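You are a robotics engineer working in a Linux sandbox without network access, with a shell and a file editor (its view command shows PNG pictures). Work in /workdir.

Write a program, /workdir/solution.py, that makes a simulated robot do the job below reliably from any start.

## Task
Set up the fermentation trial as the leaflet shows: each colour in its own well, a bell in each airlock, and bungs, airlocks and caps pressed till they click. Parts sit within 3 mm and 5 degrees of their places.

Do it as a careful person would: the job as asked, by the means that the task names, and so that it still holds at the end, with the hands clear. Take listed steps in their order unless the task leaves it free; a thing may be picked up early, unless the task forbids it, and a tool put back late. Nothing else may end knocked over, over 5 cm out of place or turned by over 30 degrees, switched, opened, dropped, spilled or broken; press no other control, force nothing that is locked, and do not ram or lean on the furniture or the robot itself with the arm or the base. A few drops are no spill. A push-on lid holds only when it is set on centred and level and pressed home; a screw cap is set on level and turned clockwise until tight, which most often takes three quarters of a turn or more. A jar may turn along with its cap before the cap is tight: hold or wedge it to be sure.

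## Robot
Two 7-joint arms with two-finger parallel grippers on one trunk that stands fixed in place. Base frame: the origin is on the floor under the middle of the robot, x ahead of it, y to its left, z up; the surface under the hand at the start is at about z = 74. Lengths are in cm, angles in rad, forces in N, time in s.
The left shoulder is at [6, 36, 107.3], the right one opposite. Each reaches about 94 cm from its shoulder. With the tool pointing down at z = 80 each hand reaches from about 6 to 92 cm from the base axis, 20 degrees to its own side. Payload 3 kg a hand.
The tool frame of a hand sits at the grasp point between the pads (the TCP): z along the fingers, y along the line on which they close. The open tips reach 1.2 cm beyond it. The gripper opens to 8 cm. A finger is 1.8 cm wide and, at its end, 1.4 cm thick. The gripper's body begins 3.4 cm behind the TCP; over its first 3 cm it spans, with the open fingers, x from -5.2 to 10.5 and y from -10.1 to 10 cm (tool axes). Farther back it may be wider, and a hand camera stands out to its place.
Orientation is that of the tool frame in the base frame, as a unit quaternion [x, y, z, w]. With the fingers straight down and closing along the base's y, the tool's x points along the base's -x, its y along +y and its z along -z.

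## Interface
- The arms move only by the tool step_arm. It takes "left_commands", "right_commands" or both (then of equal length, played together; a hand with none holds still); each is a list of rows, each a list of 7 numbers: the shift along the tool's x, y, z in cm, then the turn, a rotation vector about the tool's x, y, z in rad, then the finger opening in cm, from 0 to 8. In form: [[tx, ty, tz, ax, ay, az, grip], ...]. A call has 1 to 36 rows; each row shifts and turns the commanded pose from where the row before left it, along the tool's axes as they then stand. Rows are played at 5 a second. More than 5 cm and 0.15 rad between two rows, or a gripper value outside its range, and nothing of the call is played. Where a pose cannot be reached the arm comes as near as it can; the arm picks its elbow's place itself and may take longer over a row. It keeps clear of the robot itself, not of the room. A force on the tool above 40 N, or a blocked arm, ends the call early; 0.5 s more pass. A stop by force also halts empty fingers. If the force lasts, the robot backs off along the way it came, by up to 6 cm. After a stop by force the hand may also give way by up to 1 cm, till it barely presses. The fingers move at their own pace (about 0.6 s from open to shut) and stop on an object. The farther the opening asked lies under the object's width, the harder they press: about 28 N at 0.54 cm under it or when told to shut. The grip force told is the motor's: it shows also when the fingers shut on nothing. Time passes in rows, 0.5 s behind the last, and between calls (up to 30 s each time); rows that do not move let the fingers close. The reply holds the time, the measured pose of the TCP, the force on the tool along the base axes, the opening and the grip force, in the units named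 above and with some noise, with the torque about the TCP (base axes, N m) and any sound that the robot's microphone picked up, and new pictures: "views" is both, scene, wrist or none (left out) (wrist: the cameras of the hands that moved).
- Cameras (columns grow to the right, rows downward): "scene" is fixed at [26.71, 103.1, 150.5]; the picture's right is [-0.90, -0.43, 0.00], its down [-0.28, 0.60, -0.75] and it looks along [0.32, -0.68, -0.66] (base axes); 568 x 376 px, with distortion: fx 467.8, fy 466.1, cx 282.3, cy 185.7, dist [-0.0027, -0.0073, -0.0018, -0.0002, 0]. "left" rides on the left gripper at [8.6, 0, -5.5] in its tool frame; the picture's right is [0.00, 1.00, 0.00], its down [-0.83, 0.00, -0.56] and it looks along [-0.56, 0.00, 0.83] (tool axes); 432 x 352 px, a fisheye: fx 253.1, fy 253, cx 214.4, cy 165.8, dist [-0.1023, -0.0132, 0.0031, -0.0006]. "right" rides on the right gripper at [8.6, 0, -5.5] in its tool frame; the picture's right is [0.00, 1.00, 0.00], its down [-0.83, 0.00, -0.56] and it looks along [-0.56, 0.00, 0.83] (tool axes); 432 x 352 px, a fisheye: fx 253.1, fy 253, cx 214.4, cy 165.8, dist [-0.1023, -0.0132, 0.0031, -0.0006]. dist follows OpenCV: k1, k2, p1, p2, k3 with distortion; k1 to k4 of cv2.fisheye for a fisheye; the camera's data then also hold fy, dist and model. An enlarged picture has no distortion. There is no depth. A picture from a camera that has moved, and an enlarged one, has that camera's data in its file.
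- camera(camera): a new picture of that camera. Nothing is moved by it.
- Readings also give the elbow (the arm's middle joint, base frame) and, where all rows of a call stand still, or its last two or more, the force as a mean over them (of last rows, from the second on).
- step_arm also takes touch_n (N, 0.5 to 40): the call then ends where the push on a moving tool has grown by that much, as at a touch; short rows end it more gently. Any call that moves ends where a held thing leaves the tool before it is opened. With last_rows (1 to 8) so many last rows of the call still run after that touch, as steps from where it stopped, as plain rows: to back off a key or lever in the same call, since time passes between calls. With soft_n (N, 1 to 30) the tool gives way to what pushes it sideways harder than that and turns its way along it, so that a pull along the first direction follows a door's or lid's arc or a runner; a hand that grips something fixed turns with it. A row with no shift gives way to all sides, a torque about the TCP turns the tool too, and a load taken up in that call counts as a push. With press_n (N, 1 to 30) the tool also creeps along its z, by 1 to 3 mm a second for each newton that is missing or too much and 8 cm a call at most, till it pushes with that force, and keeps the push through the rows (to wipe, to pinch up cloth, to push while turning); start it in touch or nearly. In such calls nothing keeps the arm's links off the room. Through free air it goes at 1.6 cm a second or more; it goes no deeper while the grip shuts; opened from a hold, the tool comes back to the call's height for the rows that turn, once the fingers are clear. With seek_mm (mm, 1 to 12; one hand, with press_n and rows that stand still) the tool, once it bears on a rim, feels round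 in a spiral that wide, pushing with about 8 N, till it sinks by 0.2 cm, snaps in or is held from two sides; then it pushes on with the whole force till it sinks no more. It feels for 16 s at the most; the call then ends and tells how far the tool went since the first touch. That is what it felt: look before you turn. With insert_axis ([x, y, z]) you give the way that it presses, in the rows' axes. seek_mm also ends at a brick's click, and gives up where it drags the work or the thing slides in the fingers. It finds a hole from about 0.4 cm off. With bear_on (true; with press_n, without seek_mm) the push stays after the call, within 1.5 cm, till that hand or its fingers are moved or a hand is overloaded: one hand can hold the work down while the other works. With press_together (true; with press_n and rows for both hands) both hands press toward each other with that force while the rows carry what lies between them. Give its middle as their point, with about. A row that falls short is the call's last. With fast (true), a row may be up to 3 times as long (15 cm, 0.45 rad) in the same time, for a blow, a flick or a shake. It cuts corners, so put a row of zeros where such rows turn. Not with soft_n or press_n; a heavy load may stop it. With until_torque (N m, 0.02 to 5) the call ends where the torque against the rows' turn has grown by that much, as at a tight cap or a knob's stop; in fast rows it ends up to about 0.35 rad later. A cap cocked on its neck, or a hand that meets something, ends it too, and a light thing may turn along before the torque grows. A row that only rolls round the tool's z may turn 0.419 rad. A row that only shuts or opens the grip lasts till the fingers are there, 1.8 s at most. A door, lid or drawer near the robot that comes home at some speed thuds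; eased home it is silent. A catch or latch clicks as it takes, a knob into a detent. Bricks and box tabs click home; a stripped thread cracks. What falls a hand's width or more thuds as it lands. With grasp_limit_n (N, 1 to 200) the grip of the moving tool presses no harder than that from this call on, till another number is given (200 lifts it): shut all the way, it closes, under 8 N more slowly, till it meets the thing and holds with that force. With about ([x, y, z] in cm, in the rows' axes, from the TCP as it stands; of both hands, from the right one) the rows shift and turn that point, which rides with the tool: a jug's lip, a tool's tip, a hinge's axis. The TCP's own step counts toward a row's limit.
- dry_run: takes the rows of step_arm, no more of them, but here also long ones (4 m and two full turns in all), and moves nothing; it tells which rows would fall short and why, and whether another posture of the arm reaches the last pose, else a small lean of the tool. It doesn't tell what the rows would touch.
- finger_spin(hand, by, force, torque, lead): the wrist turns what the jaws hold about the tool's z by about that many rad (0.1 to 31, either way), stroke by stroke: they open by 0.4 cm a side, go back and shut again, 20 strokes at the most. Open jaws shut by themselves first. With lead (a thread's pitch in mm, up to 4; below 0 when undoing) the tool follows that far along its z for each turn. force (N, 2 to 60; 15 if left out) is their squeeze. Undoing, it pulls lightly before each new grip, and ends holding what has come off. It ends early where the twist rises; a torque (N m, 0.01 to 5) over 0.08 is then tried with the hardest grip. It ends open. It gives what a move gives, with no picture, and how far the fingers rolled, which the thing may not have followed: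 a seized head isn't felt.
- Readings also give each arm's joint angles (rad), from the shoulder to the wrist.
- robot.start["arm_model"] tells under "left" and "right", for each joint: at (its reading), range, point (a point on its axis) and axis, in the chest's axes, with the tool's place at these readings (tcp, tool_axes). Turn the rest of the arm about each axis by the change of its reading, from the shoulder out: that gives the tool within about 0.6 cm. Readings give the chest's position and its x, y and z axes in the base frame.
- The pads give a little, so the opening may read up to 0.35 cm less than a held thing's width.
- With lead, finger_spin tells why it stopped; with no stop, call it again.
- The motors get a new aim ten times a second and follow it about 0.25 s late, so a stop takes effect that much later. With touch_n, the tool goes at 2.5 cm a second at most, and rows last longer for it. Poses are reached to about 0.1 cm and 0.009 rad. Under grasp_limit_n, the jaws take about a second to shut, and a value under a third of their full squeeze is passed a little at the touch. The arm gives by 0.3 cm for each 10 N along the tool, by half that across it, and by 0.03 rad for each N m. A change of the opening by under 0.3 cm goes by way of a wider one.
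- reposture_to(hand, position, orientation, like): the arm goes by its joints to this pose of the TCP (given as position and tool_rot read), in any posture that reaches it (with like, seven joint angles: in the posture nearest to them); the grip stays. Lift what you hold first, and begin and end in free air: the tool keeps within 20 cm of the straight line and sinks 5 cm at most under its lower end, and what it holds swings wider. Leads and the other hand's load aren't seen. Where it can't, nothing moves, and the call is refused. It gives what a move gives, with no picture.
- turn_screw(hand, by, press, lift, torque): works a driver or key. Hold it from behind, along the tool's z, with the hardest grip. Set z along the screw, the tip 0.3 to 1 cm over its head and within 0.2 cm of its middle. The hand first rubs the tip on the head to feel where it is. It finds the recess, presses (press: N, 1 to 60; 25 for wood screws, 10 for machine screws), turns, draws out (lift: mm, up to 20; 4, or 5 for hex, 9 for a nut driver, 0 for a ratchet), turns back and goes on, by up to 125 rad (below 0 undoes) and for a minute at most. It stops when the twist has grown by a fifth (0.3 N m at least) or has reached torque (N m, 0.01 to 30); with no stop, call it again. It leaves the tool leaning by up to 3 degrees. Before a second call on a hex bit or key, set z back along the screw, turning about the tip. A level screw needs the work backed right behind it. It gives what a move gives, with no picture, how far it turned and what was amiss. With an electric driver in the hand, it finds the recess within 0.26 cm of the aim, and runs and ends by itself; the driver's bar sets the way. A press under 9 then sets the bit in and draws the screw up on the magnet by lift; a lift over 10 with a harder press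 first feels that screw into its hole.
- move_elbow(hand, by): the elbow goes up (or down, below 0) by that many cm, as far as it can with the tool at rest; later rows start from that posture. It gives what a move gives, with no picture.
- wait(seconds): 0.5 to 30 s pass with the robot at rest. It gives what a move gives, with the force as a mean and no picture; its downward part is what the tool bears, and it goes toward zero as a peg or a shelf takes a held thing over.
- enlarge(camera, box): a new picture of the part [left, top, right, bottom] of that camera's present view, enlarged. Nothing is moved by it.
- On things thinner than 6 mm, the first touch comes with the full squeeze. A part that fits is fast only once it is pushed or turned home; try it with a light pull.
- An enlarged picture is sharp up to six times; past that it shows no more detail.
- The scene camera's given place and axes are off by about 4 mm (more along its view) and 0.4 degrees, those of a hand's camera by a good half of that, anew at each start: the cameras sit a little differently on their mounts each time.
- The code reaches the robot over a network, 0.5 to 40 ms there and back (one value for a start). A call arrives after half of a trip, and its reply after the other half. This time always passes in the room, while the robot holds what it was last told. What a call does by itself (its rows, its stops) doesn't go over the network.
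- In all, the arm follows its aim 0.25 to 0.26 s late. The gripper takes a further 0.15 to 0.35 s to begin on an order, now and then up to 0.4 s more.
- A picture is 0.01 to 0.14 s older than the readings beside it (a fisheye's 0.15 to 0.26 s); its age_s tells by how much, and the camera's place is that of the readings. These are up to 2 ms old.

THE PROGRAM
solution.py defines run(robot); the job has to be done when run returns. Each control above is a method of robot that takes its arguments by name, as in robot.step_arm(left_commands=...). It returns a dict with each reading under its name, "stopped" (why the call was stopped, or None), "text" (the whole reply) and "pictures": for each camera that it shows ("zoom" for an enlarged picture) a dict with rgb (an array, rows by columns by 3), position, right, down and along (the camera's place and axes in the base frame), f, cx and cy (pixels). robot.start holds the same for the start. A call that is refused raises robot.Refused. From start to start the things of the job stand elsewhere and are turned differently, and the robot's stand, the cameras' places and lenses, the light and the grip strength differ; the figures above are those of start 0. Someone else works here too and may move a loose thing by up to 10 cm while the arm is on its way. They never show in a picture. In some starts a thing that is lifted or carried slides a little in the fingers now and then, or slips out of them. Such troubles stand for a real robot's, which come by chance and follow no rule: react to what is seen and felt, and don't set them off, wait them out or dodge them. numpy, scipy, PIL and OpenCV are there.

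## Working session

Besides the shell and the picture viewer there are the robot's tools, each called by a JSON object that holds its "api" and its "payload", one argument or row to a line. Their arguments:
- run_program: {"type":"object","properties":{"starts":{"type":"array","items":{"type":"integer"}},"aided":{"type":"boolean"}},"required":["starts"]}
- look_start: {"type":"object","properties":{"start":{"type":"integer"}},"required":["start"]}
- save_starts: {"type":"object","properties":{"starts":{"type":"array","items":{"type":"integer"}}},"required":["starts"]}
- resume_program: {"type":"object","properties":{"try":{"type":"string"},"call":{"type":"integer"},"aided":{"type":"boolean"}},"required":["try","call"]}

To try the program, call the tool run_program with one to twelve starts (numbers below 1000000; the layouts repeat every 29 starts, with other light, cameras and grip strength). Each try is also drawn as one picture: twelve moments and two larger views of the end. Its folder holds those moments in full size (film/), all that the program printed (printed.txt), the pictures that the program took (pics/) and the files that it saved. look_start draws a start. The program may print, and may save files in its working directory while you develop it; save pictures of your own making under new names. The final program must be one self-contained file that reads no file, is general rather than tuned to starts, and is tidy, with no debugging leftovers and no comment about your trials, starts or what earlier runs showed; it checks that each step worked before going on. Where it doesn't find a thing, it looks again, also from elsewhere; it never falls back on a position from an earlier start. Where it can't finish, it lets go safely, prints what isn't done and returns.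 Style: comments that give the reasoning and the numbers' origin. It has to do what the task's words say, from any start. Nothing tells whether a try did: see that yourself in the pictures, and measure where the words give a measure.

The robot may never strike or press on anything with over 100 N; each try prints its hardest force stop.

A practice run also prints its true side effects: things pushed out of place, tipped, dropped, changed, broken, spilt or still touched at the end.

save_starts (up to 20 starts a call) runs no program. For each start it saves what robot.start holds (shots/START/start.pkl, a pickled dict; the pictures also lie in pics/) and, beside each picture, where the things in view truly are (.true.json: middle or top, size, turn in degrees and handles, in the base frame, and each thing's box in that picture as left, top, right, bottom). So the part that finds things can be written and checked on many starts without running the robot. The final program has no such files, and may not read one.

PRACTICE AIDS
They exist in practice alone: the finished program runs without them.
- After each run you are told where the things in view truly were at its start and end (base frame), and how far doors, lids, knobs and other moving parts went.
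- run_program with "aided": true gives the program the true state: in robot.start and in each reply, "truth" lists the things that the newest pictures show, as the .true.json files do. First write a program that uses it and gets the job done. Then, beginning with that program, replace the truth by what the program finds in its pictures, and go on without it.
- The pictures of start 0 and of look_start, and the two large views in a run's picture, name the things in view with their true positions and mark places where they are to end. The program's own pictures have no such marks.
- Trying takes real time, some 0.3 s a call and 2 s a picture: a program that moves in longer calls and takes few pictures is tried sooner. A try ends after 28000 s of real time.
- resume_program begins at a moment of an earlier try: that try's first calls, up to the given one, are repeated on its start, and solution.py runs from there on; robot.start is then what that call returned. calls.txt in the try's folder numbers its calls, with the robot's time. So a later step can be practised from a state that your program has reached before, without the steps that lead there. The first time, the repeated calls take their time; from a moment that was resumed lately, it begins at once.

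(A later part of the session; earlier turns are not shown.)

```bash
cd /workdir/dev/src; cat 30_measure.py 40_arm.py
```

```text
# ---------------------------------------------------------------- measuring by edges
# An edge sample is a row: a point (3), the edge's direction (3), a direction into the
# material that it bounds (3), and that material.

def edge_rows(points, along, inward, material):
    columns = [np.broadcast_to(part, points.shape) for part in (points, along, inward)]
    return np.column_stack(columns + [np.broadcast_to(material, len(points))])


def line_edge(start, end, inward, material, spacing):
    start, end = np.array(start, float), np.array(end, float)
    count = max(1, int(norm(end - start) / spacing))
    points = start + (np.arange(count)[:, None] + 0.5) / count * (end - start)
    return edge_rows(points, unit(end - start), inward, material)


def ring_edge(x, z, radius, material, inside):
    radial = circle(max(10, int(12 * radius)))
    return edge_rows([x, 0, z] + radius * radial, np.cross(UP, radial), -radial if inside else radial, material)


def round_edges(part, eye):
    """Outlines and colour borders of a round part, for an eye given in the part's frame."""
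    profile = PROFILES[part.kind]
    materials = np.where(profile[:, 2] == TINT, part.colour, profile[:, 2])
    slopes = unit(np.diff(profile[:, :2], axis=0))
    rows = []
    for i in range(1, len(profile) - 1):
        (radius, z, _), radial = profile[i], circle(max(12, int(26 * profile[i, 0])))
        points = radius * radial + z * UP
        below, above = (radial * dr + dz * UP for dr, dz in slopes[i - 1:i + 1])
        seen_below, seen_above = (dot(radial * dz - dr * UP, eye - points) > 0 for dr, dz in slopes[i - 1:i + 1])
        border = materials[i - 1] != materials[i] or materials[i] == CLEAR
        use_below = seen_below & (~seen_above | (materials[i - 1] < materials[i]))
        rows.append(edge_rows(points, np.cross(UP, radial), np.where(use_below[:, None], -below, above),
                              np.where(use_below, materials[i - 1], materials[i]))
                    [(seen_below != seen_above) | (border & seen_below)])
        # The two lines along which the sight grazes the face above this circle.
        (dr, dz), (next_radius, next_z, _) = slopes[i], profile[i + 1]
        grazing = (radius + dr / max(dz, 1e-6) * (eye[2] - z)) / max(norm(eye[:2]), 1e-6)
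        if next_z - z > 0.4 and abs(grazing) < 0.95:
            for side in (-1, 1):
                angle = np.arctan2(eye[1], eye[0]) + side * np.arccos(grazing)
                out = np.array([np.cos(angle), np.sin(angle), 0])
                rows.append(line_edge(radius * out + z * UP, next_radius * out + next_z * UP, -out, materials[i], 0.25))
    rows = np.vstack(rows)
    path = rows[:, None, :3] + unit(eye - rows[:, None, :3]) * np.arange(0.1, 12, 0.15)[:, None]
    width = np.interp(path[..., 2], profile[1:-1, 1], profile[1:-1, 0], left=0, right=0)
    return rows[~(norm(path[..., :2]) < width - 0.04).any(1)]      # not behind the part itself


def strip_edges(half_length, half_width, z):
    x, y = half_length, half_width
    return [row for side in (-1, 1) for row in (
        line_edge((1 - x, side * y, z), (x - 1, side * y, z), (0, -side, 0), PALE, 0.6),
        line_edge((side * x, 1 - y, z), (side * x, y - 1, z), (-side, 0, 0), PALE, 0.4))]


def plate_edges(eye):
    """The plate's outlines: upper edges where a wall faces away from the eye, else lower ones."""
    rows = np.vstack(strip_edges(*PLATE) + [ring_edge(x, PLATE[2], NECK_HOLE, PALE, False) for x in WELLS])
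    facing = dot(rows[:, 6:9], eye - rows[:, :3]) < 0
    rows[facing, 2] = 0
    # A hole's lower edge shows only where the sight passes through its upper opening.
    top = rows[:, :3] + (eye - rows[:, :3]) * PLATE[2] / max(eye[2], 1)
    covered = facing & within(top[:, 0], top[:, 1], *PLATE[:2]) & (from_wells(top[:, 0], top[:, 1]) > NECK_HOLE)
    return rows[~covered]


def edges_of(thing, eye):
    if thing.kind in PROFILES:
        return round_edges(thing, local(thing.pose, eye))
    if thing.kind == "plate":
        return plate_edges(local(thing.pose, eye))
    if thing.kind == "block":
        rows = [ring_edge(x, BLOCK_TOP, radius, colour, radius == RING[1])
                for x, colour in zip(WELLS, thing.rings) for radius in RING]
    elif thing.kind == "rack":
        rows = strip_edges(9.5, 2.0, 3.3)
    else:
        up_sheet = SHEET[:3, 1]
        rows = [line_edge((-21, 0, 0), (21, 0, 0), up_sheet, PALE, 0.8)] + [
            line_edge((x, 0, 0), (x, 0, 0) + 20 * up_sheet, (-np.sign(x), 0, 0), PALE, 0.8) for x in (-21, 21)]
    return np.vstack(rows)


def visible_edges(thing, view, others):
    """The thing's edge samples, in the base frame, that nothing hides from the view."""
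    rows = edges_of(thing, view.eye)
    rows[:, :3] = carry(thing.pose, rows[:, :3])
    rows[:, 3:9] = (rows[:, 3:9].reshape(-1, 3) @ thing.pose[:3, :3].T).reshape(-1, 6)
    sight = rows[:, :3] - view.eye
    solids = view.hand + [solid for other in others for solid in other.solids()]
    hidden = blocked(solids, view.eye, unit(sight), 0.08, norm(sight) - 0.3)
    return rows[~hidden & view.contains(view.project(rows[:, :3]), 4)]


def edge_evidence(view, rows, reach):
    """Look across each edge sample, reach cm to both sides.

    Returns the samples' pixels and normals, the offsets looked at (in pixels), and for each
    sample and offset how much an edge of the right kind shows there (0 to 1).
    """
    pixels = view.project(rows[:, :3])
    along = unit(view.project(rows[:, :3] + 0.01 * rows[:, 3:6]) - pixels)
    normals = along[:, ::-1] * [1, -1]
    normals *= -np.sign(dot(view.project(rows[:, :3] + 0.01 * rows[:, 6:9]) - pixels, normals) + 1e-9)[:, None]
    count = int(2 * reach * view.scale(rows[:, :3].mean(0))) + 12
    offsets = np.arange(-count, count + 1) * 0.5
    across = pixels[:, None] + offsets[:, None] * normals[:, None]
    rgb = sum(view.colours(across + aside * along[:, None]) for aside in (-1.5, 0, 1.5)) / 3
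    slope = norm(ndimage.gaussian_filter1d(rgb, 1.5, axis=1, order=1)) * 2

    # Going outwards, the sample's material has to fade: by hue, by darkness or by paleness.
    # A pale thing in the hand's shadow is darker than the table, but still greyer.
    hue, light = hues(rgb), np.log(rgb[..., 2] + rgb[..., 1] + 20)
    material = rows[:, 9:]

    def fall(signal):
        return np.roll(signal, 5, 1) - np.roll(signal, -5, 1)

    fade = np.select([material == colour for colour in COLOUR_NAMES] + [material == DARK, material == CLEAR],
                     [fall(hue[colour]) for colour in COLOUR_NAMES] + [-fall(light) / 0.25, np.abs(fall(light)) / 0.04],
                     np.maximum(fall(light) / 0.08, -fall(hue[WOOD]) / 0.5))
    peak = (slope >= np.roll(slope, 1, 1)) & (slope > np.roll(slope, -1, 1)) & view.contains(across, 2)
    evidence = peak * np.clip(fade, 0, 1) * slope / (slope + 1.5)      # grain gives slopes of about 1
    evidence[:, :5] = evidence[:, -5:] = 0
    before, after = np.roll(slope, 1, 1), np.roll(slope, -1, 1)
    exact = offsets + 0.25 * (after - before) / np.maximum(2 * slope - before - after, 1e-6)
    return pixels, normals, np.where(peak, exact, offsets), evidence


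class Fit:
    """Moves a thing, within a given spread, until its edges lie on those in the views.

    The six unknowns are a shift and a turn in the axes of `frame`; `spread` holds their
    standard deviations.  With `camera`, that camera's error on its mount is fitted as well.
    """

    def __init__(self, thing, views, spread, others=(), frame=None, camera=None):
        self.thing, self.views, self.others, self.camera = thing.at(thing.pose), views, others, camera
        self.frame = shift(*thing.middle()) if frame is None else frame
        self.start = np.linalg.inv(self.frame) @ thing.pose
        # A hand camera sits about 0.2 cm and 0.25 degrees off its stated place.
        self.spread = np.maximum(np.r_[spread, [0.25] * 3 + [0.006] * 3 if camera else []], 1e-4)
        self.state = np.zeros(len(self.spread))
        random = np.random.default_rng(0)
        for share in (1.0, 0.4, 0.15):
            self._search(share * self.spread * random.standard_normal((3000, len(self.state))))
        for tolerance in (3, 2, 1.3, 1, 1):
            self._refine(tolerance)
        self._apply(self.state)
        self.pose = self.thing.pose

    def _apply(self, state):
        self.thing.pose = self.frame @ motion(state[:3], state[3:6]) @ self.start
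        if self.camera:
            self.camera.correction = motion(state[6:9], state[9:])

    def _look(self, view, reach):
        """Edge evidence at the present state, and how each unknown moves the samples across their edges."""
        self._apply(self.state)
        rows = visible_edges(self.thing, view, self.others)
        if len(rows) < 8:
            return None
        pixels, normals, offsets, evidence = edge_evidence(view, rows, reach)
        own, gradient = local(self.thing.pose, rows[:, :3]), []
        for nudge in np.eye(len(self.state)) * 1e-4:
            self._apply(self.state + nudge)
            gradient.append(dot(view.project(carry(self.thing.pose, own)) - pixels, normals) / 1e-4)
        # An edge counts as met within a pixel, or within the 0.03 cm to which sizes are known.
        return np.transpose(gradient), offsets, evidence, max(1.0, 0.03 * view.scale(self.thing.middle()))

    def _looks(self, reach):
        return [look for look in (self._look(view, reach) for view in self.views) if look]

    def _search(self, steps):
        """Take the best of many random steps, so that no stray edge nearby catches the fit."""
        steps[0] = 0
        score = np.zeros(len(steps))
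        samples = 0
        for gradient, offsets, evidence, slack in self._looks(3 * steps[:, :3].std(0).max() + 0.3):
            moved = steps @ gradient.T
            blur = 2 * max(slack, 0.15 * np.sqrt((moved ** 2).mean()))
            soft = np.minimum(ndimage.gaussian_filter1d(evidence, blur, axis=1, mode="constant") * 2.5 * blur, 1)
            index = np.clip(np.rint(2 * moved).astype(int) + offsets.shape[1] // 2, 0, offsets.shape[1] - 1)
            score += soft[np.arange(len(soft)), index].sum(1)
            samples += len(soft)
        prior = (((self.state + steps) / self.spread) ** 2).sum(1)
        self.state = self.state + steps[np.argmax(score / max(samples, 1) - 0.008 * prior)]

    def _refine(self, tolerance):
        """One step of weighted least squares towards the nearest edges."""
        information, pull = np.diag(self.spread ** -2.0), -self.state / self.spread ** 2
        met = []
        for gradient, offsets, evidence, slack in self._looks(0.3):
            weights = evidence * np.exp(-0.5 * (offsets / (1.3 * tolerance * slack)) ** 2)
            nearest = np.arange(len(weights)), weights.argmax(1)
            # Neighbouring samples share their errors: a view is worth about 30 free ones.
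            weight = weights[nearest] * min(1, 30 / len(weights)) / (0.5 * slack) ** 2
            information += gradient.T @ (gradient * weight[:, None])
            pull += gradient.T @ (weight * offsets[nearest])
            met += list(weights[nearest] > 0.25)
        self.state = self.state + np.linalg.solve(information, pull)
        self.samples, self.support = len(met), np.mean(met) if met else 0.0


# ---------------------------------------------------------------- reach and clearance

# Link lengths and joint ranges, from the robot's arm model.
UPPER_ARM, FOREARM, WRIST_OFFSET, WRIST_TO_TCP = 32.66, 39.27, 8.8, 20.7
FOREARM_KINK = np.radians(12.1)       # between the line elbow-wrist and the fifth joint's axis
ELBOW_KINK = np.radians(14.6)         # between the line shoulder-elbow and the third joint's axis
LONGEST = 71.6                        # shoulder to wrist; the arm is quite straight at 71.9
BEND_RANGE, ROLL_RANGE = (-0.576, 3.124), (-3.648, 2.077)      # joints 6 and 7
LINK_RADIUS = 6.0

Posture = namedtuple("Posture", "strain roll wrist elbow")


def shoulder(side):
    return np.array([6.0, 36.0 * side, 107.3])


def ramp(value, start, end):
    """0 up to start, growing to 1 at end and infinite beyond."""
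    share = np.maximum((value - start) / (end - start), 0)
    return np.where(share > 1, np.inf, share ** 2)


def postures(side, tools):
    """The easiest posture of the left (side 1) or right (-1) arm for each tool pose.

    Each angle of the last joint fixes the wrist's place, and with it the elbow's.  Strain
    grows near the arm's limits and with an elbow swung aside; it is infinite out of reach.
    """
    roll = np.linspace(ROLL_RANGE[0] + 0.1, ROLL_RANGE[1] - 0.1, 111)[:, None]
    x, y, z, tcp = (tools[:, None, :3, i] for i in range(4))
    offset = -np.cos(roll) * x - side * np.sin(roll) * y
    wrist = tcp - WRIST_TO_TCP * z - WRIST_OFFSET * offset
    line = wrist - shoulder(side)
    length, line = norm(line), unit(line)
    spread = np.arccos(np.clip((FOREARM ** 2 + length ** 2 - UPPER_ARM ** 2) / (2 * FOREARM * length), -1, 1))
    ratio = np.cos(spread + FOREARM_KINK) / np.hypot(dot(z, line), dot(offset, line))
    bend = np.arctan2(dot(offset, line), dot(z, line)) - np.arccos(np.clip(ratio, -1, 1))
    axis = np.cos(bend)[..., None] * z + np.sin(bend)[..., None] * offset
    raised = unit(line * dot(axis, line)[..., None] - axis)
    swing = np.arccos(np.clip(dot(raised, unit(UP - line * line[..., 2:])), -1, 1))
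    strain = (np.where(ratio > 1, np.inf, 0) + 3 * ramp(swing, 0, 1.1) + 2 * ramp(length, 67, LONGEST)
              + ramp(-length, -36, -26) + 2 * ramp(-bend, -0.5, -BEND_RANGE[0] - 0.15)
              + ramp(np.abs(roll[:, 0] - np.mean(ROLL_RANGE)), 2.3, 2.8))
    elbow = wrist + FOREARM * (np.sin(spread)[..., None] * raised - np.cos(spread)[..., None] * line)
    best = np.arange(len(tools)), strain.argmin(1)
    return Posture(strain[best], roll[best[1], 0], wrist[best], elbow[best])


def surface(solids, spacing):
    """Points spread over the faces of solids."""
    clouds = []
    for solid in solids:
        axes = [np.linspace(-1, 1, int(np.ceil(2 * half / spacing)) + 1) for half in solid.half]
        grid = np.stack(np.meshgrid(*axes), -1).reshape(-1, 3)
        points = grid[np.abs(grid).max(1) == 1] * solid.half
        if solid.rounding:
            points[:, :2] = unit(points[:, :2]) * np.minimum(norm(points[:, :2]), solid.rounding)[:, None]
        clouds.append(carry(solid.pose, points))
    return np.vstack(clouds)


BODY_POINTS = surface(HAND_BODY, 1.4)
AMPLE = 4.0     # room beyond this is of no interest


def clearance(points, things):
    """Least distance to the things, up to AMPLE, for each of a stack of point clouds."""
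    centres = points.mean(1)
    radii = norm(points - centres[:, None]).max(1)
    room = np.full(len(points), AMPLE)
    for solid in (solid for thing in things for solid in thing.solids()):
        near = distance(solid, centres) < radii + room
        if near.any():
            room[near] = np.minimum(room[near], distance(solid, points[near]).min(1))
    return room


def arm_clearance(tools, posture, things):
    """Room around the hand's body, the wrist and the forearm."""
    body = carry(tools, BODY_POINTS)
    flange = carry(tools, np.array([[0, 0, -17.0], [0, 0, -WRIST_TO_TCP - 2]]))
    forearm = np.linspace(posture.wrist, posture.elbow, 10, axis=1)
    links = np.concatenate([flange, forearm], 1)
    room = np.minimum(body[..., 2].min(1), links[..., 2].min(1) - LINK_RADIUS) - TABLE_Z
    for solid in (solid for thing in things for solid in thing.solids()):
        room = np.minimum(room, distance(solid, links).min(1) - LINK_RADIUS)
    return np.minimum(room, clearance(body, things))


def swing_and_twist(tool):
    """A tool's orientation as a lean of its axis (rotation vector) after a turn about the vertical."""
    axis = np.cross(-UP, tool[:3, 2])
    swing = unit(axis) * np.arctan2(norm(axis), -tool[2, 2])
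    rest = motion((0, 0, 0), -swing) @ tool @ FINGERS_DOWN
    return swing, np.degrees(np.arctan2(rest[1, 0], rest[0, 0]))


def crossings(side, start, end):
    """Paths from over start to over end, the low and direct ones first."""
    (swing_a, twist_a), (swing_b, twist_b) = swing_and_twist(start), swing_and_twist(end)
    short = (twist_b - twist_a + 180) % 360 - 180
    a, b = start[:3, 3], end[:3, 3]
    inward = unit(np.array([35, 25 * side, 0]) - (a + b) / 2 * [1, 1, 0])
    for bulge, rise in sorted(itertools.product((0, 10, 22), (0, 3, 6, 9, 13, 17, 22, 28)), key=sum):
        over_a, over_b = (np.r_[point[:2], max(point[2], min(a[2], b[2]) + rise)] for point in (a, b))
        for twist in (short, short - 360 * np.sign(short)):
            count = int(max(norm(over_b - over_a) / 3, abs(twist) / 8, norm(swing_b - swing_a) / 0.13, bulge)) + 2
            path = []
            for share in np.linspace(0, 1, count):
                place = over_a + share * (over_b - over_a) + inward * bulge * np.sin(np.pi * share)
                path.append(motion(place, swing_a + share * (swing_b - swing_a))
                            @ turn("z", twist_a + share * twist) @ FINGERS_DOWN)
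            yield np.array(path)


# ---------------------------------------------------------------- moving an arm

class Trouble(Exception):
    """A step went wrong; the job gets the hands clear and makes another attempt."""


class Changed(Trouble):
    """The table is no longer as it was last seen, so the job looks it over first."""


class Arm:
    def __init__(self, robot, name):
        self.robot, self.name = robot, name
        self.side = 1 if name == "left" else -1
        self.camera = Camera()
        self.grip = 8.0
        self.held = None        # the held thing, its pose in the tool frame
        self.grasp = None       # how it was taken
        self.sounds = []        # what was heard during this arm's moves
        self._read(robot.start)
        self.first_view = self._view(robot.start["pictures"][name])
        # Rows add to the commanded pose, which the hand misses by some 0.05 cm and 0.004 rad,
        # anew in each call.  So that pose is estimated over several calls; doubt is the
        # variance of its place and turn in units of one such miss.
        self.command, self.doubt = self.tool, np.ones(2)

    def _read(self, reply):
        self.reply = reply
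        self.tool = motion(reply[f"{self.name}_position"],
                           Rotation.from_quat(reply[f"{self.name}_tool_rot"]).as_rotvec())
        self.opening = reply[f"{self.name}_opening"]
        self.joints = reply[f"{self.name}_joint angles"]
        self.roll = self.joints[6]
        self.sounds += re.findall(r"\w+", reply.get("heard") or "")

    def _view(self, picture):
        load = placed(self.tool, self.held.solids()) if self.held else []
        return View(picture, self.camera, self.tool, self.opening, load)

    def play(self, poses, pace=4.8, **options):
        """Go through the poses at pace cm a row; returns why the arm stopped early, or None."""
        rows, last = [], self.command
        for pose in poses:
            spin = rotation_vector(np.linalg.inv(last) @ pose)
            way = pose[:3, 3] - last[:3, 3]
            count = max(1, int(np.ceil(max(norm(way) / pace, norm(spin) / 0.145))))
            for _ in range(count):
                row = np.r_[way @ last[:3, :3], spin] / count
                last = last @ motion(row[:3], row[3:])
                rows.append((row, last))
        for first in range(0, len(rows), 36):
            batch = rows[first:first + 36]
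            commands = {f"{self.name}_commands": [[*map(float, row), float(self.grip)] for row, _ in batch]}
            self._read(self.robot.step_arm(views="none", **commands, **options))
            self._track(batch[-1][1], bool(self.reply["stopped"]) or "press_n" in options)
            if self.reply["stopped"]:
                return self.reply["stopped"]
        return None

    def _track(self, aimed, interrupted):
        travel = norm(aimed[:3, 3] - self.command[:3, 3])
        self.doubt = self.doubt + [0.05 + self.doubt[1] * (travel / 12) ** 2, 0.05]
        miss = np.linalg.inv(aimed) @ self.tool
        if interrupted or norm(miss[:3, 3]) > 0.5 or norm(rotation_vector(miss)) > 0.03:
            # Under load the hand gives, so only the next reading in free air can be trusted.
            self.command, self.doubt = self.tool, np.full(2, 30.0)
            return
        gain = self.doubt / (self.doubt + 1)
        self.command = aimed @ motion(gain[0] * miss[:3, 3], gain[1] * rotation_vector(miss))
        self.doubt = gain

    def move(self, *poses, **options):
        """A move that nothing should stop."""
        stopped = self.play(poses, **options)
        if stopped or norm(self.tool[:3, 3] - poses[-1][:3, 3]) > 1.0:
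            raise Trouble(f"the {self.name} arm stopped short")

    def rise(self, height):
        return self.play([shift(z=height) @ self.command], pace=1.5)

        self.grip = min(opening, 8.0)
        self.play([self.command])

    def holding(self):
        """Whether the part is still between the fingers."""
        return self.opening > self.grasp.width - 0.9

    def load(self):
        """The held part in the base frame."""
        return self.held.at(self.tool @ self.held.pose)

    def clicked(self):
        """A joint snaps as it takes and pops when it comes apart again."""
        return [sound for sound in self.sounds if sound in ("snap", "pop")][-1:] == ["snap"]

    def outline(self):
        """Points on the fingers and on what they hold, in the tool frame."""
        return surface(finger_solids(max(self.grip, self.opening)) + (self.held.solids() if self.held else []), 1.2)

    def route(self, target, things):
        """Poses up, across and down to the target that keep clear of the things; or None."""
        outline = self.outline()
        for path in crossings(self.side, self.command, target):
            points = carry(path, outline)
            if points[..., 2].min() < TABLE_Z + 2.5:
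                continue
            posture = postures(self.side, path)
            # The last joint has less than a full turn, so only one way round may be open.
            if np.isinf(posture.strain).any() or np.abs(np.diff(np.r_[self.roll, posture.roll])).max() > 1.0:
                continue
            if min(clearance(points, things).min(), arm_clearance(path, posture, things).min()) > 1.8:
                # Poses are doubled at the corners, so that the lagging arm does not cut them.
                return [path[0], path[0], *path[1:], path[-1], target]
        return None

    def travel(self, target, things, grip=None):
        poses = self.route(target, things)
        if poses is None:
            raise Trouble(f"the {self.name} arm has no clear way")
        self.move(*poses)
        self.raise_elbow()
        if grip is not None and abs(grip - self.grip) > 0.05:
            self.set_grip(grip)

    def raise_elbow(self):
        """Left alone, the elbow drifts aside from move to move until the shoulder winds up."""
        posture = postures(self.side, self.command[None])
        wrist, elbow = (point[0] - shoulder(self.side) for point in (posture.wrist, posture.elbow))
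        ahead = unit(wrist * [1, 1, 0])
        # With the elbow on top the third joint is at 0 and the first points at the wrist.
        like = [-self.side * np.arctan2(ahead[1], ahead[0]), np.arctan2(dot(elbow, ahead), elbow[2]) - ELBOW_KINK,
                0.0, *self.joints[3:6], posture.roll[0]]
        if abs(self.joints[2]) > 0.45:
            self._read(self.robot.reposture_to(
                hand=self.name, position=self.command[:3, 3].tolist(), like=[*map(float, like)],
                orientation=Rotation.from_matrix(self.command[:3, :3]).as_quat().tolist()))
            self._track(self.command, False)

    def settle(self):
        """Pictures are up to 0.26 s old and the arm creeps for a second after a move."""
        self._read(self.robot.wait(seconds=1.0))

    def look(self):
        return self._view(self.robot.camera(camera=self.name)["pictures"][self.name])

    def view_from(self, tool):
        """What the camera would have in sight with the hand there."""
        view = copy.copy(self.first_view)
        view.mount = tool @ np.linalg.inv(view.tool) @ view.mount
        view.hand = placed(tool, finger_solids(self.opening) + HAND_BODY[:1])
        return view

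    def zoom(self, points, margin):
        """An enlarged picture of the square around the points, with margin cm to spare."""
        view = self.view_from(self.tool)
        pixels = view.project(points)
        low, high = pixels.min(0), pixels.max(0)
        size = (high - low).max() + 2 * margin * view.scale(points.mean(0))
        size = np.clip(size, 72, 330)      # 72 px is the sharp limit, six times
        corner = np.clip((low + high - size) / 2, 0, view.size - size)
        area = [int(n) for n in (*corner, *(corner + size))]
        return self._view(self.robot.enlarge(camera=self.name, box=area)["pictures"]["zoom"])
```

```bash
cd /workdir/dev/src; cat 50_plan.py 55_scene.py
```

```text
# ---------------------------------------------------------------- choosing grasps

# How each part goes in: what it sits on, the height of its seat over that thing's frame, how
# far above the seat it can first touch, and the push at which to stop.  Bungs and airlocks
# click at about 6 N and caps at up to 16 N; the others only have to be felt to arrive.
Joint = namedtuple("Joint", "base height entry push clicks")
JOINTS = {
    "bottle": Joint("block", 0.8, 2.2, 4, False),
    "plate": Joint("block", 9.8, 2.75, 7, False),
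    "bung": Joint("bottle", 10.15, 1.6, 10, True),
    "airlock": Joint("bung", 0.93, 2.17, 10, True),
    "bell": Joint("airlock", 3.55, 3.8, 2.5, False),
    "cap": Joint("airlock", 6.6, 0.8, 20, True),
}

# Where the fingers take a round part: its width there, the middle of that stretch, and the
# lowest height that they may reach without touching what the part goes into.
Handle = namedtuple("Handle", "width middle lowest")
HANDLES = {
    "bottle": Handle(3.13, 10.5, 9.6),
    "bung": Handle(3.29, 2.35, 1.65),
    "airlock": Handle(3.28, 5.2, 4.8),
    "bell": Handle(2.24, 1.45, 1.65),
    "cap": Handle(4.1, 0.7, 0.13),
}

# pose: the tool in the part's frame; final: the part can be seated with this grasp.
Grasp = namedtuple("Grasp", "pose width opening cost final")
Move = namedtuple("Move", "cost arm grasp tool roll")
HOVER = 7.0     # from this far above a grasp the part is in the middle of the picture


def finger_reach(tilt):
    """How far below the TCP the fingers end when the tool is tilted about its closing line."""
    return TIP * np.cos(np.radians(tilt)) + FINGER_HALF_WIDTH * abs(np.sin(np.radians(tilt)))


def leaning(height, tilt, short=0.0):
    """A tool pose on a part's axis, or short of it.  A positive tilt raises the camera's side."""
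    return shift(x=np.sign(tilt) * short, z=height) @ turn("y", tilt) @ FINGERS_DOWN


def plate_grasps():
    grasps = [Grasp(leaning(0.08 + finger_reach(tilt), tilt), 5.5, 7.3, (tilt / 15) ** 2, True) for tilt in (0, 10, 20)]
    # With a finger in a neck hole the hand can lean outwards and stays narrow across the
    # plate; that serves to fetch it from afar or from beside the block.
    for x, width, cost in ((4.25, 5.0, 1.0), (13.0, 5.4, 3.5)):
        for side, tilt in itertools.product((-1, 1), range(-20, 46, 5)):
            pose = shift(x=side * x) @ turn("z", 90) @ leaning(0.08 + finger_reach(tilt), tilt, abs(tilt) / 120)
            grasps.append(Grasp(pose, width, width + 1.5, cost + (tilt / 25) ** 2, False))
    return grasps


def grasps_of(part):
    """Tilting outwards and gripping with the very tips both add reach."""
    if part.kind == "plate":
        return plate_grasps()
    width, middle, lowest = HANDLES[part.kind]
    # A part that lies on the table is also too low for the fingers to reach past its axis.
    # With the camera's side lowered, the picture tells less about depth.
    grasps = [Grasp(leaning(lowest + finger_reach(tilt), tilt, short), width, width + 1.7,
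                    (tilt / 30) ** 2 + 0.4 * (tilt < 0) + 3 * short, True)
              for tilt in range(-70, 71, 5) for short, least in ((0, 0), (0.45, 25), (0.85, 50)) if abs(tilt) >= least]
    if part.pose[2, 2] < 0.7:       # these serve to turn it over on the table
        for side, tilt, short in itertools.product((-1, 1), range(75, 151, 15), (0, 0.45)):
            height = min(middle, part.height() - 0.1 - finger_reach(180 - tilt)) if tilt > 90 else middle
            grasps.append(Grasp(leaning(height, side * tilt, short), width, width + 1.7, 1 + ((tilt - 90) / 40) ** 2 + short, False))
    return grasps


def spins_of(part):
    """The turns about its own axis that leave a part as it is."""
    angles = np.radians(np.arange(0, 360, 180 if part.kind == "plate" else 6))
    return np.array([motion((0, 0, 0), angle * UP) for angle in angles])


def crowding(room, least):
    return np.where(room < least, np.inf, 1.5 / np.maximum(room, least) - 1.5 / AMPLE)


def rate_tools(arm, part, grasp, tools, things, straddled=()):
    """Cost of having the hand at each tool pose on the part, and the last joint's angle there."""
    posture = postures(arm.side, tools)
    cost = posture.strain + 0.3 * postures(arm.side, shift(z=HOVER) @ tools).strain
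    fingers = carry(tools, surface(finger_solids(grasp.opening), 0.9))
    cost[fingers[..., 2].min(1) < TABLE_Z + 0.02] = np.inf
    open_ = np.isfinite(cost)
    if open_.any():
        reachable = Posture(*(values[open_] for values in posture))
        # The least room allows for places known to 0.3 cm and for the spacing of the points.
        cost[open_] += crowding(arm_clearance(tools[open_], reachable, things + [part]), 0.8)
        beside = [thing for thing in things if thing not in straddled and (thing.kind, part.kind) != ("stand", "plate")]
        cost[open_] += 0.5 * crowding(clearance(fingers[open_], beside), 0.45)
    return cost, posture.roll


def best_move(arm, part, grasp, things, straddled=(), roll=None):
    """The best way round for this grasp on the part, or None; roll is the joint angle to stay near."""
    tools = part.pose @ spins_of(part) @ grasp.pose
    cost, rolls = rate_tools(arm, part, grasp, tools, things, straddled)
    cost += 0.12 * np.abs(rolls - (arm.roll if roll is None else roll))
    best = cost.argmin()
    return Move(cost[best], arm, grasp, tools[best], rolls[best]) if np.isfinite(cost[best]) else None


def possible_picks(arms, part, things, final_only=False):
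    """Ways to pick the part up, the best first; those far worse than an arm's best are left out."""
    grasps = sorted((grasp for grasp in grasps_of(part) if grasp.final or not final_only), key=lambda grasp: grasp.cost)
    picks = []
    for arm in arms:
        best = np.inf
        for grasp in grasps:
            move = grasp.cost < best + (2.5 if part.pose[2, 2] > 0.7 else 8) and best_move(arm, part, grasp, things)
            if move:
                picks.append(move._replace(cost=move.cost + grasp.cost))
                best = min(best, picks[-1].cost)
    return sorted(picks, key=lambda move: move.cost)


def best_transfer(picks, put_for):
    """The best pick for which put_for finds a move to put the part down, with the cost of both."""
    best = None
    for pick in picks:
        if best and pick.cost > best.cost:
            break
        put = put_for(pick)
        if put and not (best and best.cost < pick.cost + put.cost):
            best = pick._replace(cost=pick.cost + put.cost)
    return best


def free_places(part, things, table):
    """Poses in which the part could rest on open table within easy reach, the best first."""
    if part.kind == "plate":
        rests = [shift(z=TABLE_Z) @ turn("z", heading) for heading in range(0, 180, 30)]
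    elif part.pose[2, 2] > 0.7:
        rests = [resting(part.kind, "upright")]
    else:
        rests = [resting(part.kind, "lying", heading) for heading in range(0, 360, 45)]
    poses = np.array([shift(x, y) @ rest for x in range(34, 70, 4) for y in range(-44, 45, 4) for rest in rests])
    points = carry(poses, surface(SOLIDS[part.kind], 2.0))
    # Room is measured out to 12 cm, which is what the hand needs all round.
    room = np.min([distance(solid, points).min(1) for thing in things for solid in thing.solids()], 0)
    room = np.minimum(room, table.inside(points).min(1) - 2)
    merit = np.minimum(room, 12) - 0.12 * norm(poses[:, :2, 3] - [52, 0])
    return [part.at(poses[i]) for i in np.argsort(-merit) if room[i] > 3.5]


# ---------------------------------------------------------------- what is where

# A slot is a kind of part and the well that it belongs to; STEPS lists them in the leaflet's
# order.  The middle well comes first, while the hand still has room on both sides of it.
STEPS = [[(kind, well) for well in ((1,) if kind == "plate" else (1, 0, 2))] for kind in JOINTS]
SLOTS = [slot for step in STEPS for slot in step]


class Scene:
    """What is known about the table, and the plans that follow from it."""

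    def __init__(self, arms):
        self.arms = arms
        self.table = self.block = None
        self.fixtures = {}      # by kind: things that only have to be kept clear of
        self.loose = []         # parts on the table
        self.seated = {}        # parts in place, by slot
        self.complete = False   # whether the loose parts have been looked for

    def things(self, *but):
        every = [self.block, *self.fixtures.values(), *self.loose, *self.seated.values()]
        return [thing for thing in every if thing and thing not in but]

    def ceiling(self):
        """The level that the tallest loose part reaches, wherever it may have been put meanwhile."""
        tops = [surface(part.solids(), 5.0)[:, 2].max() for part in self.loose]
        return max(tops + [TABLE_Z if self.complete else TABLE_Z + Thing("bottle").height()])

    def obstacles(self):
        return self.things() + [Thing("canopy", pose=shift(z=self.ceiling() - 0.8))]

    def hiding(self, thing):
        """What can hide a thing; an airlock's clear cup hides nothing of the bell in it."""
        return [other for other in self.things(thing) if (thing.kind, other.kind) != ("bell", "airlock")]

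    def suits(self, part, slot):
        return part.kind == slot[0] and (part.kind in ("plate", "bell") or part.colour == self.block.rings[slot[1]])

    def slot_of(self, part):
        return next(slot for slot in SLOTS if slot not in self.seated and self.suits(part, slot))

    def name(self, slot):
        kind, well = slot
        if kind == "plate" or not self.block:
            return f"the {kind}"
        return f"the {kind} of the {COLOUR_NAMES[self.block.rings[well]]} well"

    def base_of(self, slot):
        return self.seated.get((JOINTS[slot[0]].base, slot[1]), self.block)

    def goal(self, slot):
        """The part of this slot as it will sit, built up from what is already there."""
        kind, well = slot
        joint = JOINTS[kind]
        if joint.base == "block":
            origin = (self.block.pose @ shift(x=WELLS[well]))[:3, 3]
        else:
            below = (joint.base, well)
            origin = (self.seated.get(below) or self.goal(below)).pose[:3, 3]
        heading = np.degrees(np.arctan2(self.block.pose[1, 0], self.block.pose[0, 0]))
        colour = {"plate": None, "bell": YELLOW}.get(kind, self.block.rings[well])
        return Thing(kind, colour, shift(*origin) @ shift(z=joint.height) @ turn("z", heading))

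    # ------------------------------------------------------------ finding

    def sharpen(self, thing, views):
        """Improve on the rough place of a big thing that rests level."""
        fit = Fit(thing, views, [0.6, 0.6, 0, 0, 0, 0.03], self.things(thing))
        if fit.support > 0.4:
            thing.pose = fit.pose
        return fit.support > 0.4

    def locate_block(self, views):
        """Find the block, or follow it and all that it carries if it has been moved."""
        before = self.block and self.block.pose
        if self.block and self.sharpen(self.block, views):
            found = self.block
        else:
            found = find_block(views, self.table)
            if not found:
                raise Changed("the block is not in sight")
            self.block = self.block or found
            self.block.pose = found.pose if found.rings == self.block.rings else found.pose @ turn("z", 180)
            self.sharpen(self.block, views)
        for part in self.seated.values():
            part.pose = self.block.pose @ np.linalg.inv(before) @ part.pose

    def count(self, part):
        """How many parts like this one are accounted for."""
        every = self.things() + [arm.held for arm in self.arms if arm.held]
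        return sum((other.kind, other.colour) == (part.kind, part.colour) for other in every)

    def locate_big_things(self, views):
        self.loose, self.complete = [], False
        self.locate_block(views)
        if not self.count(Thing("plate")):
            plate = find_plate(views, [self.block, *self.seated.values()], self.table)
            if plate:
                self.sharpen(plate, views)
                self.loose.append(plate)
                if plate.pose[2, 3] > TABLE_Z + STAND_TOP / 2:
                    self.fixtures["stand"] = Thing("stand", pose=shift(z=-STAND_TOP) @ plate.pose)
        for kind, find in (("leaflet", find_leaflet), ("rack", find_rack)):
            thing = find(views, self.things(self.fixtures.get(kind), self.fixtures.get("rack")), self.table)
            if thing:
                self.fixtures[kind] = thing
                self.sharpen(thing, views)

    def locate(self, views):
        """Find anew all that is neither seated nor held; the big things first, as they hide the small."""
        self.locate_big_things(views)
        for part in find_parts(views, self.things(), self.table):
            if self.count(part) < (3 if part.kind == "bell" else 1):
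                self.loose.append(part)
        self.complete = True

    # ------------------------------------------------------------ planning

    def at_turn_of(self, slot, part):
        """The other things as they will stand when the slot's turn has come."""
        earlier = [other for step in STEPS[:list(JOINTS).index(slot[0])] for other in step if other not in self.seated]
        gone = [part] + [loose for loose in self.loose if any(self.suits(loose, other) for other in earlier)]
        return self.things(*gone) + [self.goal(other) for other in earlier]

    def release_pose(self, slot, grasp):
        """Where the part is let go: in its seat, but a bell with the fingers just over the airlock's rim."""
        goal = self.goal(slot)
        if goal.kind == "bell":
            lowest = carry(grasp.pose, surface(finger_solids(grasp.width), 2.0))[:, 2].min()
            goal.pose = shift(z=JOINTS["bell"].entry + 0.15 - lowest) @ goal.pose
        return goal

    def seat_move(self, arm, slot, grasp, things, roll=None):
        """Where the hand has to be to seat a part with this grasp; None if it cannot be."""
        goal = self.release_pose(slot, grasp)
        below = [thing for thing in things if thing.kind in PROFILES and goal.kind != "plate"
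                 and norm((thing.pose - goal.pose)[:2, 3]) < 1]
        return best_move(arm, goal, grasp, things, below, roll) if grasp.final else None

    def transfer(self, part, slot, things):
        """The best pick from which the part can be seated directly, or None."""
        return best_transfer(possible_picks(self.arms, part, things, final_only=True),
                             lambda pick: self.seat_move(pick.arm, slot, pick.grasp, things, pick.roll))

    def relay(self, part, picks, slot, lift=0.0):
        """A pick and a free place by way of which the part can reach its slot, or None."""
        things, plans = self.things(part), []
        for count, rest in enumerate(free_places(part, things, self.table)[:80]):
            if len(plans) > 4:
                break
            goal = rest.at(shift(z=lift) @ rest.pose)
            there = best_transfer(picks, lambda pick: best_move(pick.arm, goal, pick.grasp, things, roll=pick.roll))
            onward = there and self.transfer(rest, slot, self.at_turn_of(slot, part))
            if onward:
                plans.append((there.cost + onward.cost + 0.05 * count, there, rest))
        return min(plans, key=lambda plan: plan[0])[1:] if plans else None
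```

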